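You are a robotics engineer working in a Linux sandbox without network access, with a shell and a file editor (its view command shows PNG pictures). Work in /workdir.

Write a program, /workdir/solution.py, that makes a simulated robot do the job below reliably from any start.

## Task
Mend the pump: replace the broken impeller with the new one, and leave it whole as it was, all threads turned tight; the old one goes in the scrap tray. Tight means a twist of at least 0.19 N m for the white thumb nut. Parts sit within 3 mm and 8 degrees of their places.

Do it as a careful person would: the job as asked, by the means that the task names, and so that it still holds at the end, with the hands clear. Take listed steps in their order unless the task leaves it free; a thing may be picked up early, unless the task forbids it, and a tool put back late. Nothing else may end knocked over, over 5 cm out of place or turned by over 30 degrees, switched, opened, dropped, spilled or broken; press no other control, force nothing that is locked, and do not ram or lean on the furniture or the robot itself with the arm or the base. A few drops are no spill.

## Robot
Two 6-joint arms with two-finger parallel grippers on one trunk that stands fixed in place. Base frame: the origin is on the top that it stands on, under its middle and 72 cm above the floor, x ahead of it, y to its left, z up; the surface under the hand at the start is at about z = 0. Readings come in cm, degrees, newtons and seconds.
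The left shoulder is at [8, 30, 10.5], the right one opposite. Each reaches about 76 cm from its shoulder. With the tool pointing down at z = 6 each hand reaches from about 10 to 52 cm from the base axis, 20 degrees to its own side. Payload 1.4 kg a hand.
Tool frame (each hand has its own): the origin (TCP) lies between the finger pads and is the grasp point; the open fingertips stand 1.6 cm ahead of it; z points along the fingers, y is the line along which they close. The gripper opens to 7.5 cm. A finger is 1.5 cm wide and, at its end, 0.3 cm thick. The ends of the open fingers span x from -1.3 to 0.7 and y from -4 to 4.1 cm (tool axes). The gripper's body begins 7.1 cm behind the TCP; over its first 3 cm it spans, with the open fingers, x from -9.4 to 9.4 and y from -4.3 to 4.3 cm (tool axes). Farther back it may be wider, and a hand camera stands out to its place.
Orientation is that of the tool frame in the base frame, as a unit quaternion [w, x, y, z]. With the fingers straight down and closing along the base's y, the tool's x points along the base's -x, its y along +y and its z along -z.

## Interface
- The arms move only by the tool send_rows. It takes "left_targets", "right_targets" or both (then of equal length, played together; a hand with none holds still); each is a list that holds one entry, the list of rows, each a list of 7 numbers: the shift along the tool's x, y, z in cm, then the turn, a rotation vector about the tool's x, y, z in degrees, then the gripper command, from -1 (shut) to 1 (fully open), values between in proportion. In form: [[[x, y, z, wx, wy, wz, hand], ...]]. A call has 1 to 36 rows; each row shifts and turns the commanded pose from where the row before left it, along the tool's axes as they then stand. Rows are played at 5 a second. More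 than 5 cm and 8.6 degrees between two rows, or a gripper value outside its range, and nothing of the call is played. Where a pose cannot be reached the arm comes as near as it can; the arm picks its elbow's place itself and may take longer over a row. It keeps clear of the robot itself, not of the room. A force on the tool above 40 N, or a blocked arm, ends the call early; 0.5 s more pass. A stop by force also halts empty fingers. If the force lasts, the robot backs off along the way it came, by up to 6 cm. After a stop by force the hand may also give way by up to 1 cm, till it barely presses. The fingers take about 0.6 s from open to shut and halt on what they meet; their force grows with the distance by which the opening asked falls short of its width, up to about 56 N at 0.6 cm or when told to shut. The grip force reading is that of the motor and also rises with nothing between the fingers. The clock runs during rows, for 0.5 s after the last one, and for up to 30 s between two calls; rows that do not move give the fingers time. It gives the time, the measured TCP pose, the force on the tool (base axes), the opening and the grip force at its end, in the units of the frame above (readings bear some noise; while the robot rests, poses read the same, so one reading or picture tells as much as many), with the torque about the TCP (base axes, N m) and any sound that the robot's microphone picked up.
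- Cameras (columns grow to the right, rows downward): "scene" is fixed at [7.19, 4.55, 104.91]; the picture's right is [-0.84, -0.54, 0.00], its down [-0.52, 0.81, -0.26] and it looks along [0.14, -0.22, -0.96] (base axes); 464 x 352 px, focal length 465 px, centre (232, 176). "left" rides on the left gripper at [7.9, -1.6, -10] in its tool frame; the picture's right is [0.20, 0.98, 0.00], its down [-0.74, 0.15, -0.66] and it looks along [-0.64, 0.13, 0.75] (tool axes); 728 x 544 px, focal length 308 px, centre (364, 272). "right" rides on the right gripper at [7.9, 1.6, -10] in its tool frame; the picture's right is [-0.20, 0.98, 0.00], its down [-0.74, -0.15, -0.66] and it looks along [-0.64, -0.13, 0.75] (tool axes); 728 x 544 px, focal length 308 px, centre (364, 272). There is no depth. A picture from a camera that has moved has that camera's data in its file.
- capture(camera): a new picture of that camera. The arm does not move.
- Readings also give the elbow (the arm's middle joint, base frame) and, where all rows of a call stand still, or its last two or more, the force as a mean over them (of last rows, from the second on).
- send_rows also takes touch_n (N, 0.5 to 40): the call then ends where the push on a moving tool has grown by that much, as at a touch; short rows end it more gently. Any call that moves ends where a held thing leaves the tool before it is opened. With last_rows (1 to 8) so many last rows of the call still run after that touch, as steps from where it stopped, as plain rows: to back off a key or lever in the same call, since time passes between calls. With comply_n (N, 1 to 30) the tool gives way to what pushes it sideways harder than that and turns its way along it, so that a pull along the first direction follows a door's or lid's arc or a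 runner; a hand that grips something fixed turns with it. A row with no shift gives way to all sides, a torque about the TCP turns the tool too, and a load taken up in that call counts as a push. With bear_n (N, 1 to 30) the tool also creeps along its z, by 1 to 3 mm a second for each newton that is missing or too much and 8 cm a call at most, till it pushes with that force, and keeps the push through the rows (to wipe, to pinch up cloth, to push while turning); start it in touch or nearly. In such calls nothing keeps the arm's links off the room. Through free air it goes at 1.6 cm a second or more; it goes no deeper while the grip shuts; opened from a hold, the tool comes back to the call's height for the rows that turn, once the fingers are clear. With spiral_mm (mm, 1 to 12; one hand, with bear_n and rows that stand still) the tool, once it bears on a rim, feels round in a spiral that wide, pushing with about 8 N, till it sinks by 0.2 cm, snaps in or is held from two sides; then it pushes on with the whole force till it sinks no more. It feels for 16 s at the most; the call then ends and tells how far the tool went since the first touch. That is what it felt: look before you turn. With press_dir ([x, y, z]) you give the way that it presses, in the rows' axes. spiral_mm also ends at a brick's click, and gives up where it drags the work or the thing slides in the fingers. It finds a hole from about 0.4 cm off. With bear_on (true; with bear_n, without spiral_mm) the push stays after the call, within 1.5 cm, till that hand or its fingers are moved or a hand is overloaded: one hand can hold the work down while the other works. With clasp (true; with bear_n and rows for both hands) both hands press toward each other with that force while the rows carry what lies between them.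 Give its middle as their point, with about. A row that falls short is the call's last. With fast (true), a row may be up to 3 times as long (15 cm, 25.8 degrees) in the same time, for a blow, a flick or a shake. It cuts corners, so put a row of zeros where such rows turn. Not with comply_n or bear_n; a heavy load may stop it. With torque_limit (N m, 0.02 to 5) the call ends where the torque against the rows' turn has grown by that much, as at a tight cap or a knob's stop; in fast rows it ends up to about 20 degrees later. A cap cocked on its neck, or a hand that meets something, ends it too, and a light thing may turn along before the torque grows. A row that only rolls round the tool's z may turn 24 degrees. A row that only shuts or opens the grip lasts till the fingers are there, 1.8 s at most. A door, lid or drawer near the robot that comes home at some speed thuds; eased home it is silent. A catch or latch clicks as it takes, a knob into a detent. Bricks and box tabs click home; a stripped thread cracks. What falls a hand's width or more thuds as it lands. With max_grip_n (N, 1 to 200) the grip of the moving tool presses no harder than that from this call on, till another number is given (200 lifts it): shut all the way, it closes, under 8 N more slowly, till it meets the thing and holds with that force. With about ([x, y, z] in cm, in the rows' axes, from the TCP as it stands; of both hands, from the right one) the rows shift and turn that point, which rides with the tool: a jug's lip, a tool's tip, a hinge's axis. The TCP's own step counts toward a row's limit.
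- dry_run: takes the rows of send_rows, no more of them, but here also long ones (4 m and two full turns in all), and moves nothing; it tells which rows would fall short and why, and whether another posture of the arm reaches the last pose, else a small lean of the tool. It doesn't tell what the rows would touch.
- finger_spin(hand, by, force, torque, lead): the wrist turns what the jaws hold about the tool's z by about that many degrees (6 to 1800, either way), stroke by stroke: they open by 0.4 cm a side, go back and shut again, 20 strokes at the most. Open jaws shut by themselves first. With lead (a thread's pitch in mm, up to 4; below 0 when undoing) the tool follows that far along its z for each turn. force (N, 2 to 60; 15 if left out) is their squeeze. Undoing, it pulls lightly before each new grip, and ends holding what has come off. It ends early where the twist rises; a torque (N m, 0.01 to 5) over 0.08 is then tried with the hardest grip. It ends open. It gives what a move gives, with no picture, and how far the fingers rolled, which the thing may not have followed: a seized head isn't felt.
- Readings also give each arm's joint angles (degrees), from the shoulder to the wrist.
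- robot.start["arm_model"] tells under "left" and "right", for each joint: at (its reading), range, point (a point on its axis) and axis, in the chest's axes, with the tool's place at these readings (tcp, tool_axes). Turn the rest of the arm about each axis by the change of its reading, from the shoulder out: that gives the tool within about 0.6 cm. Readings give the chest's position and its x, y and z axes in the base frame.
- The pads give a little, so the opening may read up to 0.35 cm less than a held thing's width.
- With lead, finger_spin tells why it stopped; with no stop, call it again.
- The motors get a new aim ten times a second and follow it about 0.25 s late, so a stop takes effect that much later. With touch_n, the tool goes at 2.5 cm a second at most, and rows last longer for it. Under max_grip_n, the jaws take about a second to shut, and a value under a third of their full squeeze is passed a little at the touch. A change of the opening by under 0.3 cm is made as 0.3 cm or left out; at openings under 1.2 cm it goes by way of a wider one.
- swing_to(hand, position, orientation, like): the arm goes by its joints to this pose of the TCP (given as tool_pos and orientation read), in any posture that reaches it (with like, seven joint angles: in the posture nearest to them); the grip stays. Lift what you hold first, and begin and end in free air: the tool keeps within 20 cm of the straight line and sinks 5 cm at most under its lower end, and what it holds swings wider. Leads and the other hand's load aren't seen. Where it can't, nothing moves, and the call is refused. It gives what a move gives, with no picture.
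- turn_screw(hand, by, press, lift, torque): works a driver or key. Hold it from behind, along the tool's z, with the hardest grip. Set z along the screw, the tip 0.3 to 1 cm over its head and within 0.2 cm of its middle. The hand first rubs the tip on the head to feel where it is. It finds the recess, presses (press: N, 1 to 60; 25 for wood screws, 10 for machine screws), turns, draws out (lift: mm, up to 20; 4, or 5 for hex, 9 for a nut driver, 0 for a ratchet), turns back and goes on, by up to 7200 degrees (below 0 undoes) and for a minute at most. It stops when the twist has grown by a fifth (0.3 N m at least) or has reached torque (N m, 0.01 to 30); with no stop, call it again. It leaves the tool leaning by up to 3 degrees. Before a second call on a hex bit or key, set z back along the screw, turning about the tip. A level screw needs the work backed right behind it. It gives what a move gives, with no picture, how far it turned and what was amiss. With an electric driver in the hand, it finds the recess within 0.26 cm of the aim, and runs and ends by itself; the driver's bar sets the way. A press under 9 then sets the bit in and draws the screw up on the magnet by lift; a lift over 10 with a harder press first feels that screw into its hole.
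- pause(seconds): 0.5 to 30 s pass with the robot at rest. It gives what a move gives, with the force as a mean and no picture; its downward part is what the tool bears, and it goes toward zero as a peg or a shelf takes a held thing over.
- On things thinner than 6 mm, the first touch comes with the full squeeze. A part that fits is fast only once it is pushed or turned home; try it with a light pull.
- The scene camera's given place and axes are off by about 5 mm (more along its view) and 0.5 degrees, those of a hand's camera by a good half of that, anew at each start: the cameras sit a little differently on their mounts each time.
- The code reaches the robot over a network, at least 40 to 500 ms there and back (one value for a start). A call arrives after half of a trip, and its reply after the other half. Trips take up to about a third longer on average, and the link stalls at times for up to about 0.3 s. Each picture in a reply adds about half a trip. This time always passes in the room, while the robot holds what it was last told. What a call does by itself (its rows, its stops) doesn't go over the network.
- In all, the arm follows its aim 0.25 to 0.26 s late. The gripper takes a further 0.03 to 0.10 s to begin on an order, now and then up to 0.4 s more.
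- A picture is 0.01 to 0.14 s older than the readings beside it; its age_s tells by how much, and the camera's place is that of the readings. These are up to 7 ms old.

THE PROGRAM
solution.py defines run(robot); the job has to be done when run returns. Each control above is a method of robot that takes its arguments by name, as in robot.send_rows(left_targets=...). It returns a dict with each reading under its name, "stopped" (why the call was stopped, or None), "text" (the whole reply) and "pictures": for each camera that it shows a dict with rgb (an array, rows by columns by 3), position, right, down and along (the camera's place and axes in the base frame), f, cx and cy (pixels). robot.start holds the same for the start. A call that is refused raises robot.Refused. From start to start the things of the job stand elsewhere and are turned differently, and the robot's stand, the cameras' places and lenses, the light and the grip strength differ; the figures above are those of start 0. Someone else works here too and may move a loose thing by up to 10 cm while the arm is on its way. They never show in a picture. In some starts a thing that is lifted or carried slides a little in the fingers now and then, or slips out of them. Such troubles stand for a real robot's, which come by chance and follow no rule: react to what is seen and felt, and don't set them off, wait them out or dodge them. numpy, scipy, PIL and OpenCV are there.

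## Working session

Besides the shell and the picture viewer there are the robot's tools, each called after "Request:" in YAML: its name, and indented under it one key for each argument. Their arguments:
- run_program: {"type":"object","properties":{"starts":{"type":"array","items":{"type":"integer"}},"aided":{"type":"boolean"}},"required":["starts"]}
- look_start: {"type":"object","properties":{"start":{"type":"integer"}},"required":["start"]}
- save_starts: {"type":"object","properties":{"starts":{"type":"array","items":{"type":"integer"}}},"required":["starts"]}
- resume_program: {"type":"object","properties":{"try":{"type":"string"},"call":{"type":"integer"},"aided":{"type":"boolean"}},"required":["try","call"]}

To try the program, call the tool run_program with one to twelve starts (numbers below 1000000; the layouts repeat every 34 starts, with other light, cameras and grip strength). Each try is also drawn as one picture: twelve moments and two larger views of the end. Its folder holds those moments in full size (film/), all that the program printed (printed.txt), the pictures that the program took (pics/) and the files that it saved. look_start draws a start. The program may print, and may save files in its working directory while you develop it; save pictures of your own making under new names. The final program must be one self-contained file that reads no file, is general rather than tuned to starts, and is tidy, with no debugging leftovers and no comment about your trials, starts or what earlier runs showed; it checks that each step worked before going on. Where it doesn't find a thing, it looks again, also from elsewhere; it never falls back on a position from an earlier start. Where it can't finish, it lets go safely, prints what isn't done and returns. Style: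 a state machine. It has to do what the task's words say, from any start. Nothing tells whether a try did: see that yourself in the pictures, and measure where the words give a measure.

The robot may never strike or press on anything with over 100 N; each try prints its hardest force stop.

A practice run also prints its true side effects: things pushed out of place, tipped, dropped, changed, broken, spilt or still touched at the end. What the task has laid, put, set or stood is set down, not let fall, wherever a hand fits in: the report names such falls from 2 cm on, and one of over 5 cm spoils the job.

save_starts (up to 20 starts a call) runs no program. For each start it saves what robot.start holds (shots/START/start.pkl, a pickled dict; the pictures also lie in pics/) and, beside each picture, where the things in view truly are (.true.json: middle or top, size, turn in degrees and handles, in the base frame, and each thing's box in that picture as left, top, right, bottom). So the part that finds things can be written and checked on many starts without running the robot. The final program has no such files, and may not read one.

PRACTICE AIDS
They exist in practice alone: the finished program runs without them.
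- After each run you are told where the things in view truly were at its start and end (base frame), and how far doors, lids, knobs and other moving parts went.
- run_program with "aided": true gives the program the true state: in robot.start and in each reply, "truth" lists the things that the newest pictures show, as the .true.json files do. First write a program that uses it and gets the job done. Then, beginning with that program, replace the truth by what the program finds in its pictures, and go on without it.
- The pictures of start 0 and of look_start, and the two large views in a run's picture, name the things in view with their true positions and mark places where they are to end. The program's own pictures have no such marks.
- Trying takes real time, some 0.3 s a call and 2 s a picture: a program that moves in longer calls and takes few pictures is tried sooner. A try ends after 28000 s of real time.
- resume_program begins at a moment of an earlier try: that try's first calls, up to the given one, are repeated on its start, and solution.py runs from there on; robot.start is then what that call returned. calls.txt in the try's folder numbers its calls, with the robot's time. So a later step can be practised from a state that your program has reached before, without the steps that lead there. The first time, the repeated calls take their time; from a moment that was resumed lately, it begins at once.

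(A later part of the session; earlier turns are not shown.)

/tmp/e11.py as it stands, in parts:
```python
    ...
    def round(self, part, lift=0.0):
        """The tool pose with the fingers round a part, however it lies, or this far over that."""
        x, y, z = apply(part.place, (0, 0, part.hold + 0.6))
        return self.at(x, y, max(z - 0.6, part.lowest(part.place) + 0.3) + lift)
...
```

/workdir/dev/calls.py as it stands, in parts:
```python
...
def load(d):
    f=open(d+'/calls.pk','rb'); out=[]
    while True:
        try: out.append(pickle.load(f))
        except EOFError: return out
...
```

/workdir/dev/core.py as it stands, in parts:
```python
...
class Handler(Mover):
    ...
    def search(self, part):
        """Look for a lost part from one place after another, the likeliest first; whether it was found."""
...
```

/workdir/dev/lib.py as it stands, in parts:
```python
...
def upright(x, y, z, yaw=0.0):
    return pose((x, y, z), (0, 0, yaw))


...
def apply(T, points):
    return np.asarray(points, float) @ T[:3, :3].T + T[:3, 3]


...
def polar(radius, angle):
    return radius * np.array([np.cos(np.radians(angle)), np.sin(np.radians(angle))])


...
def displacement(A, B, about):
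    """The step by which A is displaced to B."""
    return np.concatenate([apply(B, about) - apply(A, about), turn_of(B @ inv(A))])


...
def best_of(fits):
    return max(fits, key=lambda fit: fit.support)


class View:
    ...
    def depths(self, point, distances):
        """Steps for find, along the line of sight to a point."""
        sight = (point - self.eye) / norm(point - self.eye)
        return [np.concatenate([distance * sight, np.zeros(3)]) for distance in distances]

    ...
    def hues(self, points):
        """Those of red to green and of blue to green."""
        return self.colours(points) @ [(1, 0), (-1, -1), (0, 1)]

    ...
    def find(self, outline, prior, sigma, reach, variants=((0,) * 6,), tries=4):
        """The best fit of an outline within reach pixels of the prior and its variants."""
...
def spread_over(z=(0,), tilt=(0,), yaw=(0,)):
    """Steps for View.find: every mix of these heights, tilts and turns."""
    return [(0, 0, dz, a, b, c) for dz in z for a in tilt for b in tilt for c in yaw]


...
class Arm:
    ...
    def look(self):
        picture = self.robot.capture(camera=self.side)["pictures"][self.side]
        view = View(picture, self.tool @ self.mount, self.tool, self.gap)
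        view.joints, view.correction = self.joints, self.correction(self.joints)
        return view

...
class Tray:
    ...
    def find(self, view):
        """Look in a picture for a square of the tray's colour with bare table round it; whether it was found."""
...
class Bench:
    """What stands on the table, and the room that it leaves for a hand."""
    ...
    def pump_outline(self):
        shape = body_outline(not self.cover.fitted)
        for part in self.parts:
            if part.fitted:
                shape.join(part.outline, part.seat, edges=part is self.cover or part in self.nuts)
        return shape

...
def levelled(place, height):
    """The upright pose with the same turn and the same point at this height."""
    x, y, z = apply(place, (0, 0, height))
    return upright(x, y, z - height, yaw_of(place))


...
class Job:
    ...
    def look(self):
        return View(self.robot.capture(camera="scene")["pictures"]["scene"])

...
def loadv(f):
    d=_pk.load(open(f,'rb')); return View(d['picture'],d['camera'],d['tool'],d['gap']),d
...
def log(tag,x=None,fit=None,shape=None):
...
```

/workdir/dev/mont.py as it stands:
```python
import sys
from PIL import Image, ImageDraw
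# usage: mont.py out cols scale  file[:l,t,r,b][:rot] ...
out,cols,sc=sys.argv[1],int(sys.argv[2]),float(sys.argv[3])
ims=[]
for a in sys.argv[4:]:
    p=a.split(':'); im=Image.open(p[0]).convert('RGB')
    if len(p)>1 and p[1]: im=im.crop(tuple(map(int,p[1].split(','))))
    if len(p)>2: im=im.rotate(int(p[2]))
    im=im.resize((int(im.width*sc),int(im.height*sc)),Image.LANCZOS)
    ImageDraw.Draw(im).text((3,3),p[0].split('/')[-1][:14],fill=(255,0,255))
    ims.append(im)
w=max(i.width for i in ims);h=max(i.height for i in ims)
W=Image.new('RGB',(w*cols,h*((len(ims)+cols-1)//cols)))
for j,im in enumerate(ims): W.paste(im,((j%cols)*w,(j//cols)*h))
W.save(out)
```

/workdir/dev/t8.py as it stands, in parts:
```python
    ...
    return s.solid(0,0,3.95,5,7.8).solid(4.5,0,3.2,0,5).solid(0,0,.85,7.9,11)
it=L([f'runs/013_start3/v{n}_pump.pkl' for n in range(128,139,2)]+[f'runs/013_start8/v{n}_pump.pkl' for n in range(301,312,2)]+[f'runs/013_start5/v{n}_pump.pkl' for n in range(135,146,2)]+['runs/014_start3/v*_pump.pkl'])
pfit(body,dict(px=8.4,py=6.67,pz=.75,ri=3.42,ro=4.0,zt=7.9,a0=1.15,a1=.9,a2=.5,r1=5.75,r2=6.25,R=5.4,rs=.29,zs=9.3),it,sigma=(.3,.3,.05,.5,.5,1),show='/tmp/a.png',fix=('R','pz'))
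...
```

```bash
cd /workdir && cat > /tmp/t.py <<'E'
import sys; sys.path.insert(0,'dev')
from calls import load
import numpy as np
for d,a,b in (('runs/029_start422',385,391),('runs/029_start431',418,421)):
    C=load(d)
    print(type(C),len(C))
    for c in C[a-1:b+1]:
        print(str(c)[:100] if not isinstance(c,(tuple,list,dict)) else '')
        break
E
cat dev/calls.py; python3 dev/calls.py runs/029_start422 383 392 | cut -c1-420; python3 dev/calls.py runs/029_start431 417 421 | cut -c1-420
```

```text
import pickle,sys,numpy as np
np.set_printoptions(suppress=True,precision=1,linewidth=220)
def load(d):
    f=open(d+'/calls.pk','rb'); out=[]
    while True:
        try: out.append(pickle.load(f))
        except EOFError: return out
if __name__=='__main__':
    d,a,b=sys.argv[1],int(sys.argv[2]),int(sys.argv[3])
    for n,name,k,o,p in load(d):
        if a<=n<=b and name=='send_rows':
            s='right' if 'right_targets' in k else 'left'
            ex={x:v for x,v in o.items() if not x.startswith(('clock','left_','right_','chest','text','truth','pictures','stopped'))}
            print(n,o['clock'],s[0],len(k[s+'_targets'][0]),{x:v for x,v in k.items() if 'targets' not in x},o[s+'_tool_pos'],np.array(o[s+'_joint angles'])[[0,1,3,4,5,6]],o[s+'_force'],o[s+'_finger_gap'],(o['stopped'] or '')[:60],str(ex)[:200] if ex else '')
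383 861.8 r 12 {'fast': True} [19.33, -3.02, 11.49] [ 61.   -0.2 106.5  61.5  98.1  59.2] [-2.8, 0.6, 10.0] 2.37  {"right joints allow a turn about the tool's z of": [50.0, -190.0]}
384 863.6 r 6 {} [19.38, -3.03, 11.67] [ 60.9   0.1 105.7  62.5  98.2  60.4] [-2.7, -1.1, -10.1] 2.37  {"right joints allow a turn about the tool's z of": [50.0, -190.0]}
385 864.4 r 1 {} [19.32, -3.04, 11.51] [ 60.9  -0.3 106.5  61.7  98.1  60.5] [-1.8, 5.8, 12.9] 2.37  {"right joints allow a turn about the tool's z of": [50.0, -190.0]}
386 868.6 r 13 {'fast': True} [20.91, -3.23, 11.55] [ 60.5   4.3 101.1  73.   74.6 -99.7] [-1.6, -2.9, -2.2] 3.89  {"right joints allow a turn about the tool's z of": [230.0, -10.0]}
388 872.0 r 2 {'fast': True} [20.89, -3.0, 11.45] [  60.6    4.   101.7   71.9   74.4 -100. ] [3.2, 4.1, 3.4] 2.32  {"right joints allow a turn about the tool's z of": [230.0, -10.0]}
389 877.3 r 16 {'torque_limit': 0.25, 'fast': True} [18.81, -2.3, 11.37] [ 62.5   4.7 101.1  73.5  99.8 100.8] [-4.4, 1.6, 0.8] 2.32  {"right joints allow a turn about the tool's z of": [10.0, -230.0]}
390 878.8 r 14 {'fast': True} [18.78, -2.17, 11.4] [ 62.6   4.9 100.9  73.6  99.6 101.1] [-1.0, 0.4, 0.1] 3.91  {'right hand out of reach, approached as far as the arm can': "row 1 (row 1: the arm can't take that pose from this posture; short by 0.0 cm and 4.0 degrees)", "right joints allow a turn about the too
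391 879.8 r 1 {} [18.84, -2.26, 11.37] [ 62.4   4.8 101.1  73.5  99.5 101.1] [0.4, 1.9, 1.0] 5.43  {"right joints allow a turn about the tool's z of": [10.0, -230.0]}
392 882.5 r 11 {'touch_n': 20} [19.79, -3.3, 15.39] [59.8  3.7 93.1 81.8 99.6 98.8] [-1.0, -1.1, -1.9] 5.43  {"right joints allow a turn about the tool's z of": [10.0, -230.0]}
417 1039.6 r 16 {'torque_limit': 0.25, 'fast': True} [14.5, -7.94, 11.19] [ 66.4 -10.6 116.   73.3 101.1  99. ] [-3.1, -1.2, 0.4] 2.35  {"right joints allow a turn about the tool's z of": [10.0, -230.0]}
418 1043.7 r 14 {'fast': True} [16.18, -8.4, 11.25] [  63.9  -10.5  115.8   73.6   74.3 -102.6] [0.9, 2.6, -0.3] 2.38  {"right joints allow a turn about the tool's z of": [240.0, -10.0]}
419 1048.1 r 16 {'torque_limit': 0.25, 'fast': True} [14.51, -7.98, 11.18] [ 66.5 -10.6 116.1  73.2 101.4  98.5] [-2.7, 1.3, 5.1] 2.41  {"right joints allow a turn about the tool's z of": [10.0, -230.0]}
420 1050.1 r 14 {'fast': True} [14.49, -7.81, 11.23] [ 66.6 -10.7 116.   73.  101.3  99.3] [0.3, -0.7, 0.6] 3.89  {'right hand out of reach, approached as far as the arm can': "row 1 (row 1: the arm can't take that pose from this posture; short by 0.0 cm and 3.0 degrees)", "right joints allow a turn about the too
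421 1051.3 r 1 {} [14.53, -7.83, 11.23] [ 66.5 -10.7 116.   73.  101.3  99.2] [0.8, 0.6, 0.1] 5.4  {"right joints allow a turn about the tool's z of": [10.0, -230.0]}
```

```bash
cd /workdir && cat > dev/t60.py <<'E'
import sys,glob,re
for d in sorted(glob.glob(sys.argv[1])):
    L=open(d+'/log.txt').read().split('\n')
    out=[]
    for i,l in enumerate(L):
        if ' twist ' in l and ' twist ' not in L[i+1]:
            prev=[float(re.search(r'Tz=(\S+)',x).group(1)) for x in L[max(i-12,0):i+1] if ' twist ' in x]
            n=re.findall(r'nut\[[^\]]*\]\S*',l)
            out.append(f"T={prev[-4:]} n={len(prev)}")
    und=[l.split()[-1] for l in L if ' undone ' in l]
    pr=[re.search(r'\[(.*)\]',l).group(1).split()[2] for l in L if ' proud ' in l]
    snap=sum("snap" in l for l in L)
    print(d[5:],'snap',snap,'undone',und,'proud',pr); print('    ',out)
E
python3 dev/t60.py 'runs/029_start*'; python3 - <<'E'
import pickle
s=pickle.load(open('/workdir/shots/0/start.pkl','rb'))
print(s['arm_model']['right']['range'])
E
```

```text
029_start414 snap 1 undone ['0', '0', '0'] proud ['0.01', '0.01', '0.', '0.07', '0.06', '0.02']
     ['T=[0.43] n=1', 'T=[0.39, 0.46] n=2', 'T=[0.46] n=1']
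029_start415 snap 0 undone [] proud []
     []
029_start419 snap 1 undone ['0', '0', '5'] proud ['0.09', '0.02', '-0.02', '-0.01', '-0.02', '-0.']
     ['T=[0.45] n=1', 'T=[0.38, 0.4, 0.48] n=3', 'T=[0.41] n=1']
029_start420 snap 1 undone ['0', '0', '0'] proud ['0.03', '0.01', '0.01', '0.05', '0.05', '0.05']
     ['T=[0.38, 0.46] n=2', 'T=[0.36, 0.32, 0.37, 0.45] n=5', 'T=[0.41] n=1']
029_start422 snap 1 undone ['0', '0', '0'] proud ['-0.01', '-0.', '0.02', '0.07', '0.05', '0.01']
     ['T=[0.43] n=1', 'T=[0.38, 0.43] n=2', 'T=[0.41] n=1']
029_start423 snap 1 undone ['0', '6', '0'] proud ['0.09', '-0.02', '-0.01', '0.03', '0.02', '-0.02']
     ['T=[0.43] n=1', 'T=[0.39, 0.46] n=2', 'T=[0.42] n=1']
029_start426 snap 1 undone ['0', '0', '0'] proud ['-0.03', '0.01', '0.', '0.05', '0.04', '0.04']
     ['T=[0.46] n=1', 'T=[0.38, 0.43] n=2', 'T=[0.39, 0.41] n=2']
029_start427 snap 1 undone ['0', '0', '1'] proud ['-0.', '-0.01', '-0.', '0.03', '-0.03', '0.01']
     ['T=[0.39, 0.38, 0.48] n=3', 'T=[0.43] n=1', 'T=[0.42] n=1']
029_start428 snap 1 undone ['0', '0'] proud ['0.02', '0.04', '-0.01', '0.02', '0.04']
     ['T=[0.43] n=1', 'T=[0.46] n=1']
029_start430 snap 1 undone ['0', '0', '0'] proud ['-0.01', '0.02', '0.', '0.04', '0.06', '0.']
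     ['T=[0.42] n=1', 'T=[0.45] n=1', 'T=[0.47] n=1']
029_start431 snap 1 undone ['0', '0', '0'] proud ['0.02', '0.01', '-0.01', '0.07', '-0.', '0.08']
     ['T=[0.4, 0.42] n=2', 'T=[0.32, 0.36, 0.42] n=3', 'T=[0.42] n=1']
029_start432 snap 1 undone ['0', '0', '6'] proud ['0.03', '-0.04', '0.02', '-0.01', '0.05', '0.04', '0.03']
     ['T=[0.37, 0.45] n=2', 'T=[0.33, 0.37, 0.41] n=3', 'T=[0.45] n=1']
[[-148.0, 173.0], [-88.0, 118.0], [0.0, 0.0], [2.0, 175.0], [-88.0, 88.0], [2.0, 178.0], [-118.0, 118.0]]
```

```bash
cd /workdir && grep -n "cap is not where" -B14 -A12 runs/029_start423/log.txt | cut -c1-230; grep -n "did not get" -B8 -A6 runs/029_start432/log.txt | cut -c1-230
```

```text
190-  #231   firm (0.42, 0.44, array([ 0.02,  0.04,  0.03,  0.  , -0.01,  0.01]))
191-  #231 see pump 0.79 n=189 (36.98 -15.53 0.03 | -0.1 0.2 142.2) | body[36.9,-15.3,5.2]y141t0 new[37.0,-15.3,12.0]y140t1
192-  #231 lined (array([-0.03, -0.01,  4.06,  0.12, -0.12, -0.16]), 618.4)
193-  #233 sunk (array([ 0.  ,  0.  ,  3.56,  0.19, -0.22,  0.09]), array([2.8, 2.1, 2. ]))
194-  #234 t=624.0 press (36.78 -15.58 10.21 | -0.2 -0.3 14.9) lag=[ 0.37  0.   -0.2 ] F=[2.9 1.5 1. ] Tz=0.01 gap=1.67   | body[36.9,-15.3,5.2]y141t0 new[37.0,-15.4,10.0]y140t1
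195-  #234 height 2.1
196-  #235 t=627.3 press (36.82 -15.57 8.15 | 0.1 -0.8 14.9) lag=[ 0.32  0.   -0.32] F=[-3.   0.5  7.2] Tz=-0.02 gap=1.67   | body[36.9,-15.3,5.2]y141t0 new[37.0,-15.4,8.0]y140t1
197-  #235 height 0.04
198-  #237 see pump 0.87 n=199 (37.00 -15.49 0.09 | -0.2 0.1 142.2) | body[36.9,-15.3,5.2]y141t0 new[37.0,-15.4,8.0]y140t0
199-  #237 see seated 0.75 n=153 (37.00 -15.49 6.68 | -0.2 -0.1 141.2) | body[36.9,-15.3,5.2]y141t0 new[37.0,-15.4,8.0]y140t0
200-  #237 proud [-0.01  0.03  0.09  0.05  0.19 -0.96]
201-== fit_cap #237 t=630.1
202-  #240   made out []
203-  #240 pic cap
204:fit_cap: the cap is not where it was
205-== back_off #240 t=635.9
206-== put_in_order #242 t=642.1
207-  #245   made out [(0.65, 0.5, 0, array([ 33.3, -28.5])), (0.65, 0.5, 0, array([ 33.3, -28.5])), (0.65, 0.5, 0, array([ 33.3, -28.5])), (0.58, 0.5, 90, array([ 40.2, -32.7])), (0.52, 0.5, 90, array([ 39. , -33.6])), (0.46, 0.3
208-  #245   warmth (0.43, 0.59)
209-  #245   warmth (0.43, 0.59)
210-  #245   warmth (0.43, 0.59)
211-  #245   warmth (0.06, 0.59)
212-  #245   warmth (0.11, 0.59)
213-  #245   warmth (0.16, 0.59)
214-  #245   warmth (0.15, 0.59)
215-  #245 pic search
216-  #247   made out [(0.62, 0.5, 90, array([ 30.9, -13.3])), (0.61, 0.5, 0, array([ 33.3, -28.6])), (0.61, 0.5, 0, array([ 33.3, -28.6])), (0.61, 0.5, 0, array([ 33.3, -28.6])), (0.56, 0.5, 90, array([33.4, -7.6])), (0.55, 0.5, 
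32-  #38 berth [ 42.  -20.5]
33-  #38 berth [25.5  6.5]
34-  #38 berth [33.  5.]
35-== take_off_nut #38 t=110.4
36-  #41 see pump 0.92 n=265 (30.97 -8.95 0.02 | 0.0 -0.3 -99.7) | body[30.6,-9.2,5.2]y-99t0 cover[31.7,-9.3,10.0]y-99t0 cap[30.6,-9.2,10.3]y-99t0
37-  #44 t=129.2 stroke (36.14 -9.95 8.54 | -0.4 -0.2 132.8) lag=[0.1  0.07 0.26] F=[-0.8 -0.9  0.3] Tz=-0.05 gap=2.37   | nut[35.9,-10.0,9.3]y99t0
38-  #46 see pump 0.78 n=307 (31.21 -9.27 -0.09 | -0.7 -0.5 -100.5) | body[30.6,-9.2,5.2]y-100t0 cover[31.7,-9.4,10.0]y-100t0 cap[30.6,-9.2,10.3]y-100t0
39-  #47 t=139.3 stroke (37.00 -11.88 8.74 | -4.5 -2.2 132.5) lag=[-0.57  1.73 -0.  ] F=[ 3.7 -6.3  2.4] Tz=-0.03 gap=0.0   | nut[35.9,-10.1,9.3]y162t0
40:take_off_nut: the fingers did not get thumb nut 1
41-== back_off #47 t=139.3
42-== put_in_order #49 t=144.2
43-  #52 see pump 0.86 n=259 (30.87 -8.90 0.06 | 0.1 -0.2 -99.8) | body[30.6,-9.2,5.2]y-99t0 cover[31.7,-9.3,10.0]y-99t0 cap[30.6,-9.2,10.3]y-99t0
44-  #53 see pump 0.89 n=259 (30.94 -8.90 0.06 | 0.0 -0.7 -99.7) | body[30.6,-9.2,5.2]y-99t0 cover[31.7,-9.3,10.0]y-99t0 cap[30.6,-9.2,10.3]y-99t0
45-  #53 see seated 0.97 n=60 (36.16 -9.80 8.59 | 0.1 0.2 -99.7) | nut[35.9,-10.0,9.3]y174t0
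46-  #53 proud [-0.01  0.    0.03 -0.18  0.08  0.  ]
```

```bash
cd /workdir && python3 dev/calls.py runs/029_start432 41 49 | cut -c1-330; sed -n '216,232p' runs/029_start423/log.txt | cut -c1-250; grep "see cap" runs/029_start423/log.txt | cut -c1-150; grep -n "not where" -B3 -A16 runs/029_start423/log.txt | head -30 | cut -c1-200
```

```text
42 122.3 r 8 {'fast': True} [35.26, -8.66, 12.47] [ 34.9  18.1  82.4  79.5 102.1 100.8] [-3.2, -2.5, -2.2] 4.0  {"right joints allow a turn about the tool's z of": [10.0, -230.0]}
43 123.8 r 3 {} [35.06, -8.95, 10.44] [ 34.9  18.1  87.   75.8 102.6 100.9] [2.9, 1.3, 2.0] 4.0  {"right joints allow a turn about the tool's z of": [10.0, -230.0]}
44 129.2 r 21 {'fast': True} [35.95, -9.61, 10.44] [ 33.5  17.9  87.2  74.6  73.9 -99.5] [-0.8, -0.9, 0.3] 2.37  {"right joints allow a turn about the tool's z of": [230.0, -10.0]}
45 133.4 r 15 {'fast': True} [32.23, -10.08, 10.72] [ 35.   17.8  87.1  82.2 100.3  98.3] [-8.6, -5.0, 2.1] 3.91  {"right joints allow a turn about the tool's z of": [10.0, -230.0]}
47 139.3 r 18 {'fast': True} [36.76, -11.43, 10.61] [  32.6   17.7   87.2   75.3   78.4 -100. ] [3.7, -6.3, 2.4] 0.0  {"right joints allow a turn about the tool's z of": [230.0, -10.0]}
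48 140.7 r 1 {} [36.33, -11.88, 10.63] [  32.5   17.8   87.    77.    78.8 -100.5] [-1.3, -9.2, 2.2] 1.47  {"right joints allow a turn about the tool's z of": [230.0, -10.0]}
49 144.2 r 13 {'touch_n': 20} [36.1, -11.65, 15.08] [  32.7   18.1   76.4   87.    78.2 -100.7] [-3.7, -1.6, -2.2] 1.5  {"right joints allow a turn about the tool's z of": [10.0, -10.0]}
  #247   made out [(0.62, 0.5, 90, array([ 30.9, -13.3])), (0.61, 0.5, 0, array([ 33.3, -28.6])), (0.61, 0.5, 0, array([ 33.3, -28.6])), (0.61, 0.5, 0, array([ 33.3, -28.6])), (0.56, 0.5, 90, array([33.4, -7.6])), (0.55, 0.5, 90, array([ 30., -12.]))
  #247   warmth (0.08, 0.71)
  #247   warmth (1.07, 0.71)
  #247   warmth (1.07, 0.71)
  #247   warmth (1.07, 0.71)
  #247   warmth (-0.01, 0.71)
  #247   warmth (0.07, 0.71)
  #247   warmth (0.02, 0.71)
  #247   warmth (-0.01, 0.71)
  #247   warmth (0.09, 0.71)
  #247 pic search
  #247 route (7, 0, [array([21.81, 18.3 , -0.12, 13.72]), array([  22.03,   -1.11, -100.44,   13.86])])
  #249   made out [(0.67, 0.5, 90, array([ 31.8, -46.9])), (0.6, 0.5, 0, array([ 33.1, -28.6])), (0.48, 0.5, 90, array([ 31.8, -47.1])), (0.38, 0.16, 180, array([ 21.9, -42. ])), (0.38, 0.17, 180, array([ 21.9, -42. ])), (0.38, 0.17, 180, array([ 21.
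  #249   warmth (0.28, 0.64)
  #249   warmth (0.18, 0.64)
  #249   warmth (0.26, 0.64)
  #249 pic search
  #195 see cap 0.73 n=55 (25.57 -23.49 -0.14 | 0.0 0.0 155.6) | cap[25.4,-23.4,0.8]y155t0
  #258 see cap 0.85 n=54 (33.24 -28.73 0.01 | -0.0 -0.0 155.6) | cap[33.2,-28.6,0.8]y155t0
  #260 see cap 0.74 n=54 (33.00 -28.67 0.16 | 0.0 0.0 155.6) | cap[33.2,-28.6,0.8]y155t0
37-  #41 see pump 0.84 n=239 (29.31 -15.39 -0.03 | -0.0 -0.1 -98.2) | body[29.3,-15.1,5.2]y-100t0 cover[30.4,-15.3,10.0]y-100t0 cap[29.3,-15.1,10.3]y-100t0
38-  #44 t=105.0 stroke (34.62 -16.19 8.63 | -0.3 0.4 124.8) lag=[-0.02 -0.    0.21] F=[-3.3 -2.5  0.8] Tz=-0.02 gap=2.37   | nut[34.7,-16.0,9.3]y99t0
39-  #46 see pump 0.21 n=271 (28.82 -15.49 0.79 | 1.5 4.2 -102.6) | 
40:take_off_nut: the pump is not where it was
41-== back_off #46 t=108.9
42-== survey #48 t=115.8
43-  #49 scene pump [(0.48, '(37.35 -15.37 0.21 | -0.3 -0.1 140.2)')]
44-  #49 scrap tray (0.33, 0.0, array([[ 1. ,  0. ,  0. , 54.5],
45-       [ 0. ,  1. ,  0. , -1. ],
46-       [ 0. ,  0. ,  1. ,  0. ],
47-       [ 0. ,  0. ,  0. ,  1. ]]))
48-  #49 spares tray (1.14, 0.99, array([[ 0.17, -0.98,  0.  , 26.5 ],
49-       [ 0.98,  0.17,  0.  , 14.  ],
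50-       [ 0.  ,  0.  ,  1.  ,  0.  ],
51-       [ 0.  ,  0.  ,  0.  ,  1.  ]]))
52-  #51 scrap tray (0.59, 0.55, array([[  1.  ,  -0.09,   0.  ,  23.  ],
53-       [  0.09,   1.  ,   0.  , -41.  ],
54-       [  0.  ,   0.  ,   1.  ,   0.  ],
55-       [  0.  ,   0.  ,   0.  ,   1.  ]]))
56-== get_ready #51 t=127.0
--
201-== fit_cap #237 t=630.1
202-  #240   made out []
203-  #240 pic cap
204:fit_cap: the cap is not where it was
205-== back_off #240 t=635.9
206-== put_in_order #242 t=642.1
207-  #245   made out [(0.65, 0.5, 0, array([ 33.3, -28.5])), (0.65, 0.5, 0, array([ 33.3, -28.5])), (0.65, 0.5, 0, array([ 33.3, -28.5])), (0.58, 0.5, 90, array([ 40.2, -32.7])), (0.52, 0.5, 90, arra
208-  #245   warmth (0.43, 0.59)
209-  #245   warmth (0.43, 0.59)
```

```bash
cd /workdir && ls runs/029_start423 | grep -E "v2[45]"; python3 dev/mont.py /tmp/m.png 3 0.66 runs/029_start432/v046_pump.png runs/029_start423/v245_search.png runs/029_start423/v247_search.png runs/029_start423/v249_search.png runs/029_start423/v258_cap.png runs/029_start432/v041_pump.png; sed -n '233,246p' runs/029_start423/log.txt | cut -c1-200
```

```text
v240_cap.pkl
v240_cap.png
v245_search.pkl
v245_search.png
v247_search.pkl
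v247_search.png
v249_search.pkl
v249_search.png
v251_search.pkl
v251_search.png
v253_search.pkl
v253_search.png
v255_search.pkl
v255_search.png
v258_cap.pkl
v258_cap.png
  #249 route (4, 0, [array([  21.78,   -1.54, -100.1 ,   13.75]), array([ 21.89,  58.8 , -50.34,  13.86])])
  #251   made out [(0.53, 0.5, 90, array([ 30.8, -13.6])), (0.53, 0.5, 90, array([ 31.4, -13.7])), (0.46, 0.5, 90, array([32.2, -9.9])), (0.43, 0.5, 90, array([ 33.8, -12.2])), (0.39, 0.5, 90, array([
  #251   warmth (0.31, 0.68)
  #251   warmth (0.3, 0.68)
  #251   warmth (-0.01, 0.68)
  #251 pic search
  #253   made out [(0.55, 0.5, 90, array([ 37.3, -34.9])), (0.55, 0.5, 0, array([ 33.1, -28.6])), (0.55, 0.5, 0, array([ 33.1, -28.6])), (0.5, 0.5, 90, array([ 39. , -27.3])), (0.49, 0.5, 90, array([ 
  #253   warmth (0.85, 0.59)
  #253   warmth (0.85, 0.59)
  #253   warmth (-0.02, 0.59)
  #253   warmth (0.16, 0.59)
  #253   warmth (0.15, 0.59)
  #253   warmth (-0.02, 0.59)
  #253   warmth (-0.01, 0.59)
```

View /tmp/m.png

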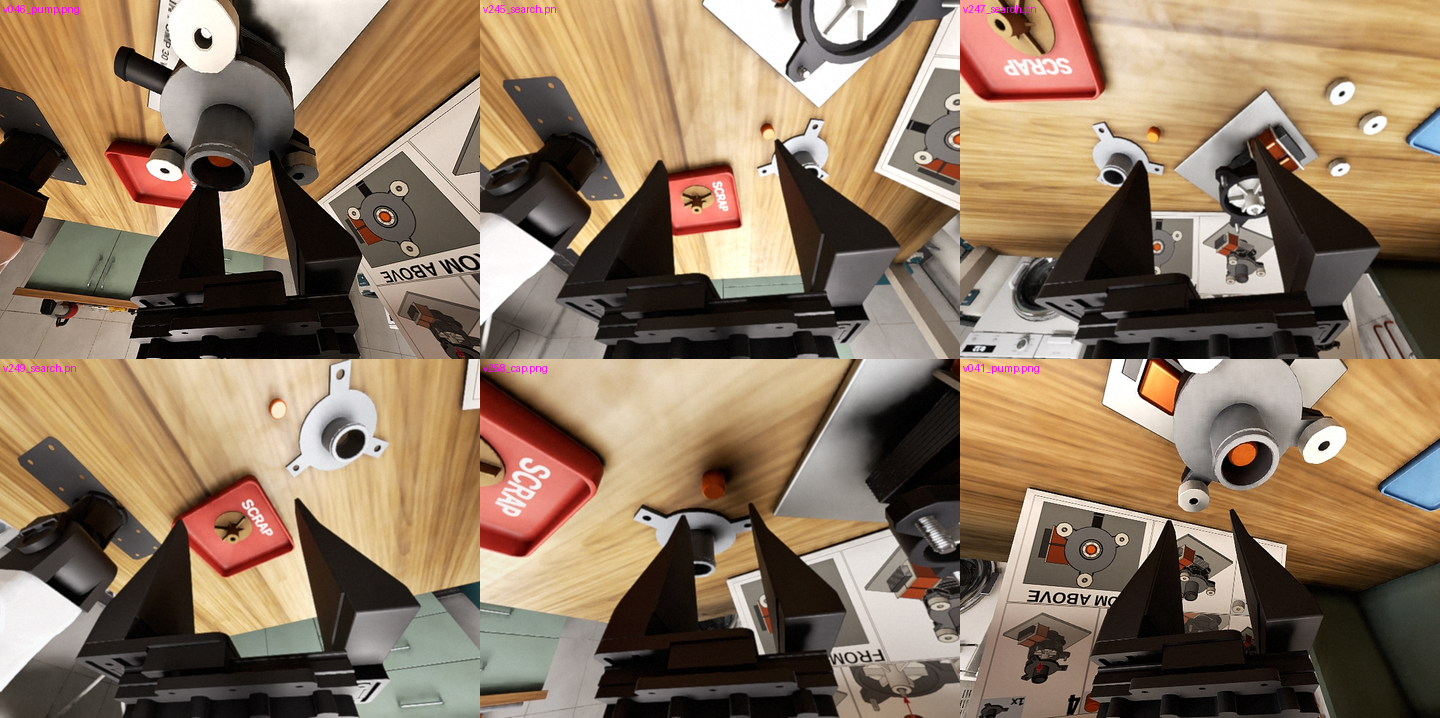

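```bash
cd /workdir && cat dev/lib.py | head -60; cat dev/t56.py | head -30; cat dev/hook.py | head -120
```

```text
from contextlib import contextmanager, suppress
from functools import cached_property
from itertools import islice, product, takewhile
from typing import NamedTuple

import cv2
import numpy as np
from scipy.spatial.distance import cdist
from scipy.spatial.transform import Rotation


# ---------------------------------------------------------------- geometry
# Lengths are in cm, angles in degrees, poses are 4 x 4 matrices.

def pose(position=(0, 0, 0), turn=(0, 0, 0)):
    """The pose with this position and this rotation vector."""
    T = np.eye(4)
    T[:3, :3] = Rotation.from_rotvec(np.radians(turn)).as_matrix()
    T[:3, 3] = position
    return T


def upright(x, y, z, yaw=0.0):
    return pose((x, y, z), (0, 0, yaw))


def inv(T):
    out = np.eye(4)
    out[:3, :3] = T[:3, :3].T
    out[:3, 3] = -T[:3, :3].T @ T[:3, 3]
    return out


def apply(T, points):
    return np.asarray(points, float) @ T[:3, :3].T + T[:3, 3]


def turn_of(T):
    return np.degrees(Rotation.from_matrix(T[:3, :3]).as_rotvec())


def yaw_of(T):
    return float(np.degrees(np.arctan2(T[1, 0] - T[0, 1], T[0, 0] + T[1, 1])))


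def tilt_of(T):
    return float(np.degrees(np.arccos(np.clip(T[2, 2], -1, 1))))


def wrap(angle, period=360.0):
    return (angle + period / 2) % period - period / 2


def bearing(vector):
    return float(np.degrees(np.arctan2(vector[1], vector[0])))


def polar(radius, angle):
    return radius * np.array([np.cos(np.radians(angle)), np.sin(np.radians(angle))])

import sys,re,glob,pickle
from lib import *
from calls import load
class U(pickle.Unpickler):
    def find_class(s,m,n):
        if m=='sol' and n=='_spy': return lambda:None
        return globals()[n] if m=='sol' else super().find_class(m,n)
for d in sorted(glob.glob('runs/026_start*')):
    C=load(d)
    for n,name,k,o,p in C:
        for key in o:
            if 'out of reach' in key and 'body' in o[key] or 'out of reach' in key and d[-3:]=='353':
                s=key.split()[0]
                job,_=U(open(sorted(f for f in glob.glob(d+'/state_*') if int(f.split('_')[2])<n)[-1],'rb')).load()
                a=[w.arm for w in job.workers if w.arm.side==s][0]; a.note(o)
                P=apply(a.read,HAND); i=np.argmin(np.linalg.norm(P[:,:2],axis=1))
                print(d[-3:],n,o[key],a.joints,'nearest',P[i],HAND[i],job.bench.headroom(a.tool)); print(a.chain(a.joints)[2][3:].round(1).tolist())
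print(HAND)
import pickle as _pk
np.set_printoptions(suppress=True,precision=2,linewidth=220)
def f6(T): return '(%.2f %.2f %.2f | %.1f %.1f %.1f)'%(*T[:3,3],*(np.degrees([np.arctan2(-T[1,2],abs(T[2,2])),np.arctan2(T[0,2],abs(T[2,2]))])),yaw_of(T if T[2,2]>0 else T@FLIP))
_STD=('clock','left_','right_','chest','text','truth','pictures','stopped',"right joints","left joints")
def st(a,tag=''):
    r=a.reply; ex={k:v for k,v in r.items() if not k.startswith(_STD)}
    print(f"{tag} t={r['clock']} #{_N[0]} tool={f6(a.tool)} F={a.force} Tq={a.torque} gap={a.gap} gf={r[a.side+'_finger_force']} J={a.joints[[3,5]]} stop={r['stopped']} {ex or ''}")
_N=[0]; _LOG=[]
class Spy:
    def __init__(s,r): s._r=r; s.start=r.start; s.Refused=r.Refused; s.truth=r.start.get('truth')
    def __getattr__(s,n):
        f=getattr(s._r,n)
        def g(**k):
            _N[0]+=1; o=f(**k)
            _pk.dump((_N[0],n,k,{a:b for a,b in o.items() if a not in('pictures','text')},{c:{a:b for a,b in p.items() if a!='rgb'} for c,p in o.get('pictures',{}).items()}),open('calls.pk','ab'))
            if o.get('truth'): s.truth=o['truth']
            return o
        return g
def tr(robot,*names):
    print('   truth:','; '.join(f"{t['name']} {t['centre']} y{t['yaw']} t{t.get('tilt')}" for t in robot.truth if 'centre' in t and any(n in t['name'] for n in names)))
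def draw(v,items,sc=2):
    im=cv2.resize(v.rgb,None,fx=sc,fy=sc,interpolation=cv2.INTER_CUBIC)
    for o,T in items:
        _,u,n=v.trace(o,T)
        for p in u: cv2.circle(im,(int(round((p[0]+.5)*sc-.5)),int(round((p[1]+.5)*sc-.5))),1,(255,0,255),-1)
    return im
def keep(v,tag,**k):
    _pk.dump(dict(picture=dict(rgb=v.rgb,f=v.f,cx=v.centre[0]+.5,cy=v.centre[1]+.5),camera=v.camera,tool=v.tool,gap=v.gap,**k),open(f'v{_N[0]:03d}_{tag}.pkl','wb'))
    cv2.imwrite(f'v{_N[0]:03d}_{tag}.png',v.rgb[...,::-1])
def loadv(f):
    d=_pk.load(open(f,'rb')); return View(d['picture'],d['camera'],d['tool'],d['gap']),d
def save(n,im): cv2.imwrite(n,im[...,::-1])
_SPY=[None]
def _spy(): return _SPY[0]
Spy.__reduce_ex__=lambda s,p:(_spy,())
def tshort(names=None,near=None):
    T=_SPY[0].truth or []
    return ' '.join(f"{t['name'].split()[-1] if 'impeller' not in t['name'] else t['name'][:3]}{t['centre']}y{t['yaw']:.0f}t{t.get('tilt')}".replace(', ',',') for t in T if 'centre' in t and 'leaflet' not in t['name'] and (near is None or norm(np.array(t['centre'][:2])-near[:2])<3.0))
KEEP=[True]
def log(tag,x=None,fit=None,shape=None):
    if isinstance(x,View):
        print(f"  #{_N[0]} see {tag} {fit.score:.2f} n={fit.count} {f6(fit.place)} | {tshort(near=fit.place[:3,3])}" if fit else f"  #{_N[0]} pic {tag}")
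        if KEEP[0]: keep(x,tag.replace(' ','_'),P=fit.place if fit else None)
    elif isinstance(x,Arm):
        r=x.reply; G=x.tool@inv(LEANING); C=x.aim@inv(LEANING)
        ex={k:v for k,v in r.items() if not k.startswith(_STD)}
        print(f"  #{_N[0]} t={r['clock']} {tag} {f6(G)} lag={C[:3,3]-G[:3,3]} F={x.force} Tz={x.torque[2]} gap={x.gap} {(r['stopped'] or '')[:70]} {ex or ''} | {tshort(near=G[:3,3])}")
    elif isinstance(x,Exception):
        if not isinstance(x,Trouble):
            import traceback; print('BUG',traceback.format_exc())
    elif type(x).__name__=='Job':
        print(f"== {x.state.__name__} #{_N[0]} t={x.main.arm.reply['clock']}"); checkpoint(x,x.state.__name__,False)
    else: print(f"  #{_N[0]} {tag}",'' if x is None else x)
def checkpoint(obj,tag,say=True):
    import sys,types
    m=sys.modules['sol']=types.ModuleType('sol')
    for n,o in list(globals().items()):
        if isinstance(o,(type,types.FunctionType)) and o.__module__ in('<run_path>','sol'): o.__module__='sol'; setattr(m,n,o)
    _pk.dump((obj,_N[0]),open(f'state_{_N[0]:03d}_{tag}.pk','wb'))
def restore(robot,blob):
    import base64,zlib,io
    class U(_pk.Unpickler):
        def find_class(s,m,n): return globals()[{'Worker':'Fitter'}.get(n,n)] if m=='sol' else super().find_class(m,n)
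    obj,_N[0]=U(io.BytesIO(zlib.decompress(base64.b64decode(blob)))).load(); return obj
def upgrade(job):
    for w in job.workers: w.arm.robot.start['pictures'].setdefault(w.arm.side,next(iter(w.arm.robot.start['pictures'].values()),None))
    for w in job.workers:
        a=w.arm
        if not hasattr(a,'datum'):
            ahead=pointing_down(*(a.base+(34,0)),11.4,0); a.datum=a.influence(a.solve(ahead),ahead[:3,3])*np.c_[[1,1,0,0,0,0]]
        if 'folded' not in vars(w): w.folded=w.parked
        if not hasattr(a,'checked'):
            a.checked=a.mount is not None; a.mount=a.given_mount if a.mount is None else a.mount
            w.waiting=a.body(a.solve(w.folded_pose(w.rest_azimuth)))
    return job
```

```bash
cd /workdir
cat > dev/t61.py <<'E'
import sys,glob
from lib import *
B=Bench()
def warm(v,part,mid):
    out=[]
    for r in (0.5,0.7):
        inner=mid+[(*polar(r*part.radius,a),0) for a in range(0,360,20)]
        out+=list(np.percentile(v.hues(inner)@(1,-1),[20,50,80]))
    return np.round(out,2)
for f in sorted(glob.glob('runs/029_start423/v2[45]*_search.pkl')):
    v,d=loadv(f); m=np.array([33.2,-28.6,0.75]); 
    fit=v.find(B.cap.outline,upright(33.2,-28.6,0),B.cap.leeway,20)
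    print(f,round(fit.score,2),warm(v,B.cap,apply(fit.place,B.cap.outline.middle)))
for f in sorted(glob.glob('runs/029_start*/v*_cap.pkl')):
    v,d=loadv(f)
    if d['P'] is not None: print(f[9:],warm(v,B.cap,apply(d['P'],B.cap.outline.middle)))
E
python3 dev/t61.py | awk 'NR<=7 || NR%3==0'
```

```text
runs/029_start423/v245_search.pkl 0.87 [0.38 0.44 0.95 0.4  0.71 1.91]
runs/029_start423/v247_search.pkl 0.8 [1.02 1.07 1.55 1.02 1.3  2.23]
runs/029_start423/v249_search.pkl 0.81 [0.17 0.18 0.19 0.19 0.26 0.57]
runs/029_start423/v251_search.pkl 0.6 [0.96 1.66 2.18 0.91 1.57 2.26]
runs/029_start423/v253_search.pkl 0.69 [0.81 0.85 0.9  0.83 0.94 1.7 ]
runs/029_start423/v255_search.pkl 0.82 [0.63 1.12 1.88 0.62 1.18 2.09]
start414/v185_cap.pkl [2.08 2.22 2.25 2.08 2.21 2.26]
start414/v235_cap.pkl [1.73 2.04 2.11 1.61 1.99 2.06]
start419/v213_cap.pkl [1.41 1.99 2.3  1.35 1.88 2.2 ]
start420/v243_cap.pkl [2.14 2.25 2.3  2.04 2.14 2.27]
start422/v233_cap.pkl [1.47 1.75 1.84 1.32 1.72 1.8 ]
start423/v260_cap.pkl [1.71 1.94 2.08 1.57 1.88 1.99]
start426/v246_cap.pkl [1.55 1.7  2.16 1.3  1.59 2.21]
start427/v211_cap.pkl [1.93 2.29 2.36 2.12 2.32 2.39]
start428/v288_cap.pkl [2.05 2.33 2.38 2.19 2.38 2.44]
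start430/v247_cap.pkl [1.8  2.   2.26 1.69 1.92 2.23]
start431/v245_cap.pkl [1.71 2.09 2.18 1.94 2.19 2.26]
start432/v256_cap.pkl [1.57 1.82 1.91 1.47 1.77 1.81]
```

```bash
cd /workdir && cat > dev/t62.py <<'E'
import sys,glob,re,numpy as np
np.set_printoptions(suppress=True,precision=2,linewidth=220)
for d in sorted(glob.glob(sys.argv[1])):
    R={'off':[],'on':[]}; st='off'
    for l in open(d+'/log.txt'):
        if l.startswith('== screw_on'): st='on'
        if ' stroke ' in l and 'nut[' in l:
            g=[float(x) for x in re.search(r'stroke \((\S+) (\S+) (\S+)',l).groups()]
            lag=[float(x) for x in re.search(r'lag=\[(.*?)\]',l).group(1).split()]
            n=[float(x) for x in re.search(r'nut\[(.*?)\]',l).group(1).split(',')]
            R[st].append((g[2],g[2]-(n[2]-.75),lag[2],np.hypot(*lag[:2]),np.hypot(g[0]-n[0],g[1]-n[1])))
    for k,v in R.items():
        if v: v=np.array(v); print(d[-3:],k,len(v),'minz %.2f'%v[:,0].min(),'over foot',np.percentile(v[:,1],[0,50,100]),'lagz',np.percentile(v[:,2],[0,50,100]),'lagxy',np.percentile(v[:,3],[50,100]))
E
python3 dev/t62.py 'runs/029_start*'
```

```text
414 off 37 minz 8.72 over foot [0.01 0.23 0.43] lagz [-0.02  0.08  0.19] lagxy [0.17 0.45]
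414 on 39 minz 8.64 over foot [0.09 0.42 0.63] lagz [-0.16 -0.04  0.05] lagxy [0.19 0.48]
415 off 33 minz 8.83 over foot [0.15 0.27 0.48] lagz [-0.17 -0.03  0.06] lagxy [0.09 0.27]
419 off 33 minz 8.74 over foot [0.03 0.21 0.48] lagz [-0.09  0.03  0.18] lagxy [0.09 0.13]
419 on 36 minz 8.74 over foot [0.19 0.34 0.43] lagz [-0.12 -0.04  0.01] lagxy [0.12 0.45]
420 off 34 minz 8.78 over foot [0.05 0.21 0.35] lagz [-0.04  0.07  0.19] lagxy [0.11 0.23]
420 on 37 minz 8.59 over foot [0.03 0.13 0.26] lagz [-0.09  0.08  0.21] lagxy [0.22 0.55]
422 off 34 minz 8.66 over foot [0.1  0.25 0.48] lagz [-0.11  0.06  0.18] lagxy [0.18 0.38]
422 on 36 minz 8.72 over foot [0.14 0.35 0.5 ] lagz [-0.15 -0.03  0.13] lagxy [0.24 0.75]
423 off 35 minz 8.63 over foot [0.08 0.34 0.47] lagz [-0.17 -0.06  0.21] lagxy [0.2  0.27]
423 on 37 minz 8.80 over foot [0.24 0.35 0.42] lagz [-0.16 -0.09  0.  ] lagxy [0.09 0.21]
426 off 36 minz 8.54 over foot [-0.01  0.33  0.49] lagz [-0.13 -0.01  0.32] lagxy [0.3  0.48]
426 on 38 minz 8.58 over foot [0.03 0.28 0.44] lagz [-0.14  0.    0.16] lagxy [0.26 0.54]
427 off 34 minz 8.84 over foot [0.16 0.27 0.47] lagz [-0.11  0.04  0.18] lagxy [0.09 0.25]
427 on 37 minz 8.69 over foot [0.14 0.36 0.54] lagz [-0.17 -0.05  0.08] lagxy [0.07 0.24]
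428 off 33 minz 8.60 over foot [-0.09  0.25  0.48] lagz [-0.16  0.05  0.33] lagxy [0.2  0.35]
428 on 24 minz 8.76 over foot [0.21 0.35 0.47] lagz [-0.11 -0.06  0.01] lagxy [0.06 0.14]
430 off 38 minz 8.73 over foot [0.08 0.29 0.48] lagz [-0.12  0.01  0.17] lagxy [0.2  0.34]
430 on 41 minz 8.57 over foot [0.02 0.23 0.48] lagz [-0.06  0.04  0.19] lagxy [0.33 0.59]
431 off 33 minz 8.61 over foot [0.02 0.23 0.38] lagz [-0.03  0.09  0.28] lagxy [0.13 0.32]
431 on 36 minz 8.68 over foot [0.13 0.34 0.47] lagz [-0.12 -0.03  0.06] lagxy [0.42 0.67]
432 off 34 minz 8.54 over foot [-0.02  0.16  0.46] lagz [-0.1   0.03  0.26] lagxy [0.13 1.82]
432 on 36 minz 8.63 over foot [0.03 0.3  0.47] lagz [-0.18 -0.07  0.25] lagxy [0.24 0.6 ]
```

```bash
cd /workdir && cat > dev/t63.py <<'E'
import sys,glob,time
from lib import *
class U(pickle.Unpickler if 'pickle' in globals() else __import__('pickle').Unpickler):
    def find_class(s,m,n):
        if m=='sol' and n=='_spy': return lambda:None
        return globals()[n] if m=='sol' else super().find_class(m,n)
import re
for f in sorted(glob.glob('runs/029_start*/v*_aside.pkl')+glob.glob('runs/026_start*/v*_aside.pkl'))[int(sys.argv[1])::2]:
    v,d=loadv(f); n=int(f.split('/v')[-1][:3]); dd=f.rsplit('/',1)[0]
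    p=sorted(g for g in glob.glob(dd+'/v*_pump.pkl') if int(g.split('/v')[-1][:3])<n)[-1]
    pump=levelled(loadv(p)[1]['P'],9)
    b=Bench()
    for q in (*b.nuts,b.cover): q.fitted=False
    shape=b.pump_outline(); out=[]
    t=time.time()
    steps=[depth+turn for depth in v.depths(apply(pump,shape.middle),range(-3,4)) for turn in spread_over(tilt=range(-9,10,3),yaw=range(-8,9,4))]
    fit=v.find(shape,pump,(3,3,3,8,8,8),110,steps,20); out.append((fit,time.time()-t))
    t=time.time()
    turns=spread_over(tilt=range(-9,10,3),yaw=range(-8,9,4))
    fit=best_of(v.find(shape,pump,(3,3,3,8,8,8),110,[depth+turn for turn in turns],6) for depth in v.depths(apply(pump,shape.middle),range(-3,4))); out.append((fit,time.time()-t))
    print(f[5:22],*[f"{x.score:.2f} {x.support:.2f} {displacement(pump,x.place,shape.middle).round(1)} {t:.1f}s" for x,t in out],flush=True)
E
(python3 dev/t63.py 0 > /tmp/a.txt 2>&1 &  python3 dev/t63.py 1 > /tmp/b.txt 2>&1; wait); sort /tmp/a.txt /tmp/b.txt
```

```text
026_start349/v185 0.78 0.63 [-0.2 -0.1  0.3 -1.4 -0.9 -2.7] 4.6s 0.78 0.63 [-0.3 -0.1  0.3 -1.4 -0.9 -2.7] 6.1s
026_start373/v152 0.73 0.61 [-1.3 -0.1  1.2 -1.8  0.9  1.5] 4.7s 0.74 0.62 [-1.3 -0.   1.2 -1.9  0.9  1.5] 6.2s
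026_start384/v170 0.76 0.65 [-0.5 -0.8 -0.2  0.2  1.2  3.6] 5.0s 0.76 0.65 [-0.5 -0.8 -0.2  0.2  1.2  3.5] 5.9s
026_start404/v149 0.76 0.57 [-0.4  0.5  0.6 -0.  -0.2  1.4] 4.8s 0.76 0.57 [-0.4  0.5  0.6 -0.  -0.2  1.4] 6.1s
029_start415/v139 0.39 0.31 [-1.5 -3.7  2.6 -1.6 -2.1  2.6] 5.0s 0.71 0.60 [-1.4 -1.4  3.2 -3.4 -1.4  0.1] 6.3s
029_start415/v157 0.55 0.48 [-1.6 -1.4  3.3 -2.2 -1.8  0.4] 4.9s 0.74 0.61 [-1.5 -1.4  3.2 -3.4 -1.4 -0.5] 6.3s
029_start415/v185 0.69 0.58 [-1.5 -1.3  3.2 -3.5 -1.3 -0. ] 4.9s 0.68 0.58 [-1.5 -1.3  3.2 -3.5 -1.3 -0.1] 6.0s
029_start415/v211 0.37 0.31 [-1.8 -3.7  2.8 -2.  -2.5  4.2] 4.7s 0.39 0.34 [ -1.7  -1.6   3.1  12.4 -12.2  12. ] 6.0s
029_start415/v229 0.73 0.61 [-1.4 -1.2  3.3 -3.6 -1.4  0.5] 5.1s 0.75 0.62 [-1.4 -1.2  3.3 -3.5 -1.4  0.6] 6.8s
029_start415/v259 0.33 0.26 [-1.3 -3.4  2.8 -1.1 -1.1 -2. ] 4.9s 0.73 0.61 [-1.2 -1.1  3.4 -3.7 -1.3 -0.1] 7.0s
029_start420/v173 0.86 0.70 [-0.2 -0.2  0.2  0.4 -0.2  1.2] 4.8s 0.86 0.70 [-0.2 -0.2  0.2  0.4 -0.2  1.2] 5.6s
029_start426/v176 0.80 0.65 [-0.6 -0.8 -0.  -0.6 -2.2  2.3] 5.2s 0.82 0.66 [-0.6 -0.8 -0.  -0.5 -2.1  2.3] 6.4s
029_start430/v179 0.90 0.74 [-0.5 -0.5  0.1  0.   0.8  2.1] 4.8s 0.90 0.74 [-0.5 -0.5  0.1  0.1  0.7  2.3] 6.1s
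029_start431/v171 0.86 0.68 [-0.8 -0.7  0.5 -1.   2.8  4.6] 5.1s 0.86 0.68 [-0.8 -0.7  0.5 -1.   2.9  4.6] 6.7s
029_start432/v185 0.83 0.67 [-0.7 -0.2 -0.3 -1.6 -2.2  0.6] 5.3s 0.83 0.67 [-0.7 -0.2 -0.3 -1.6 -2.2  0.6] 6.8s
```

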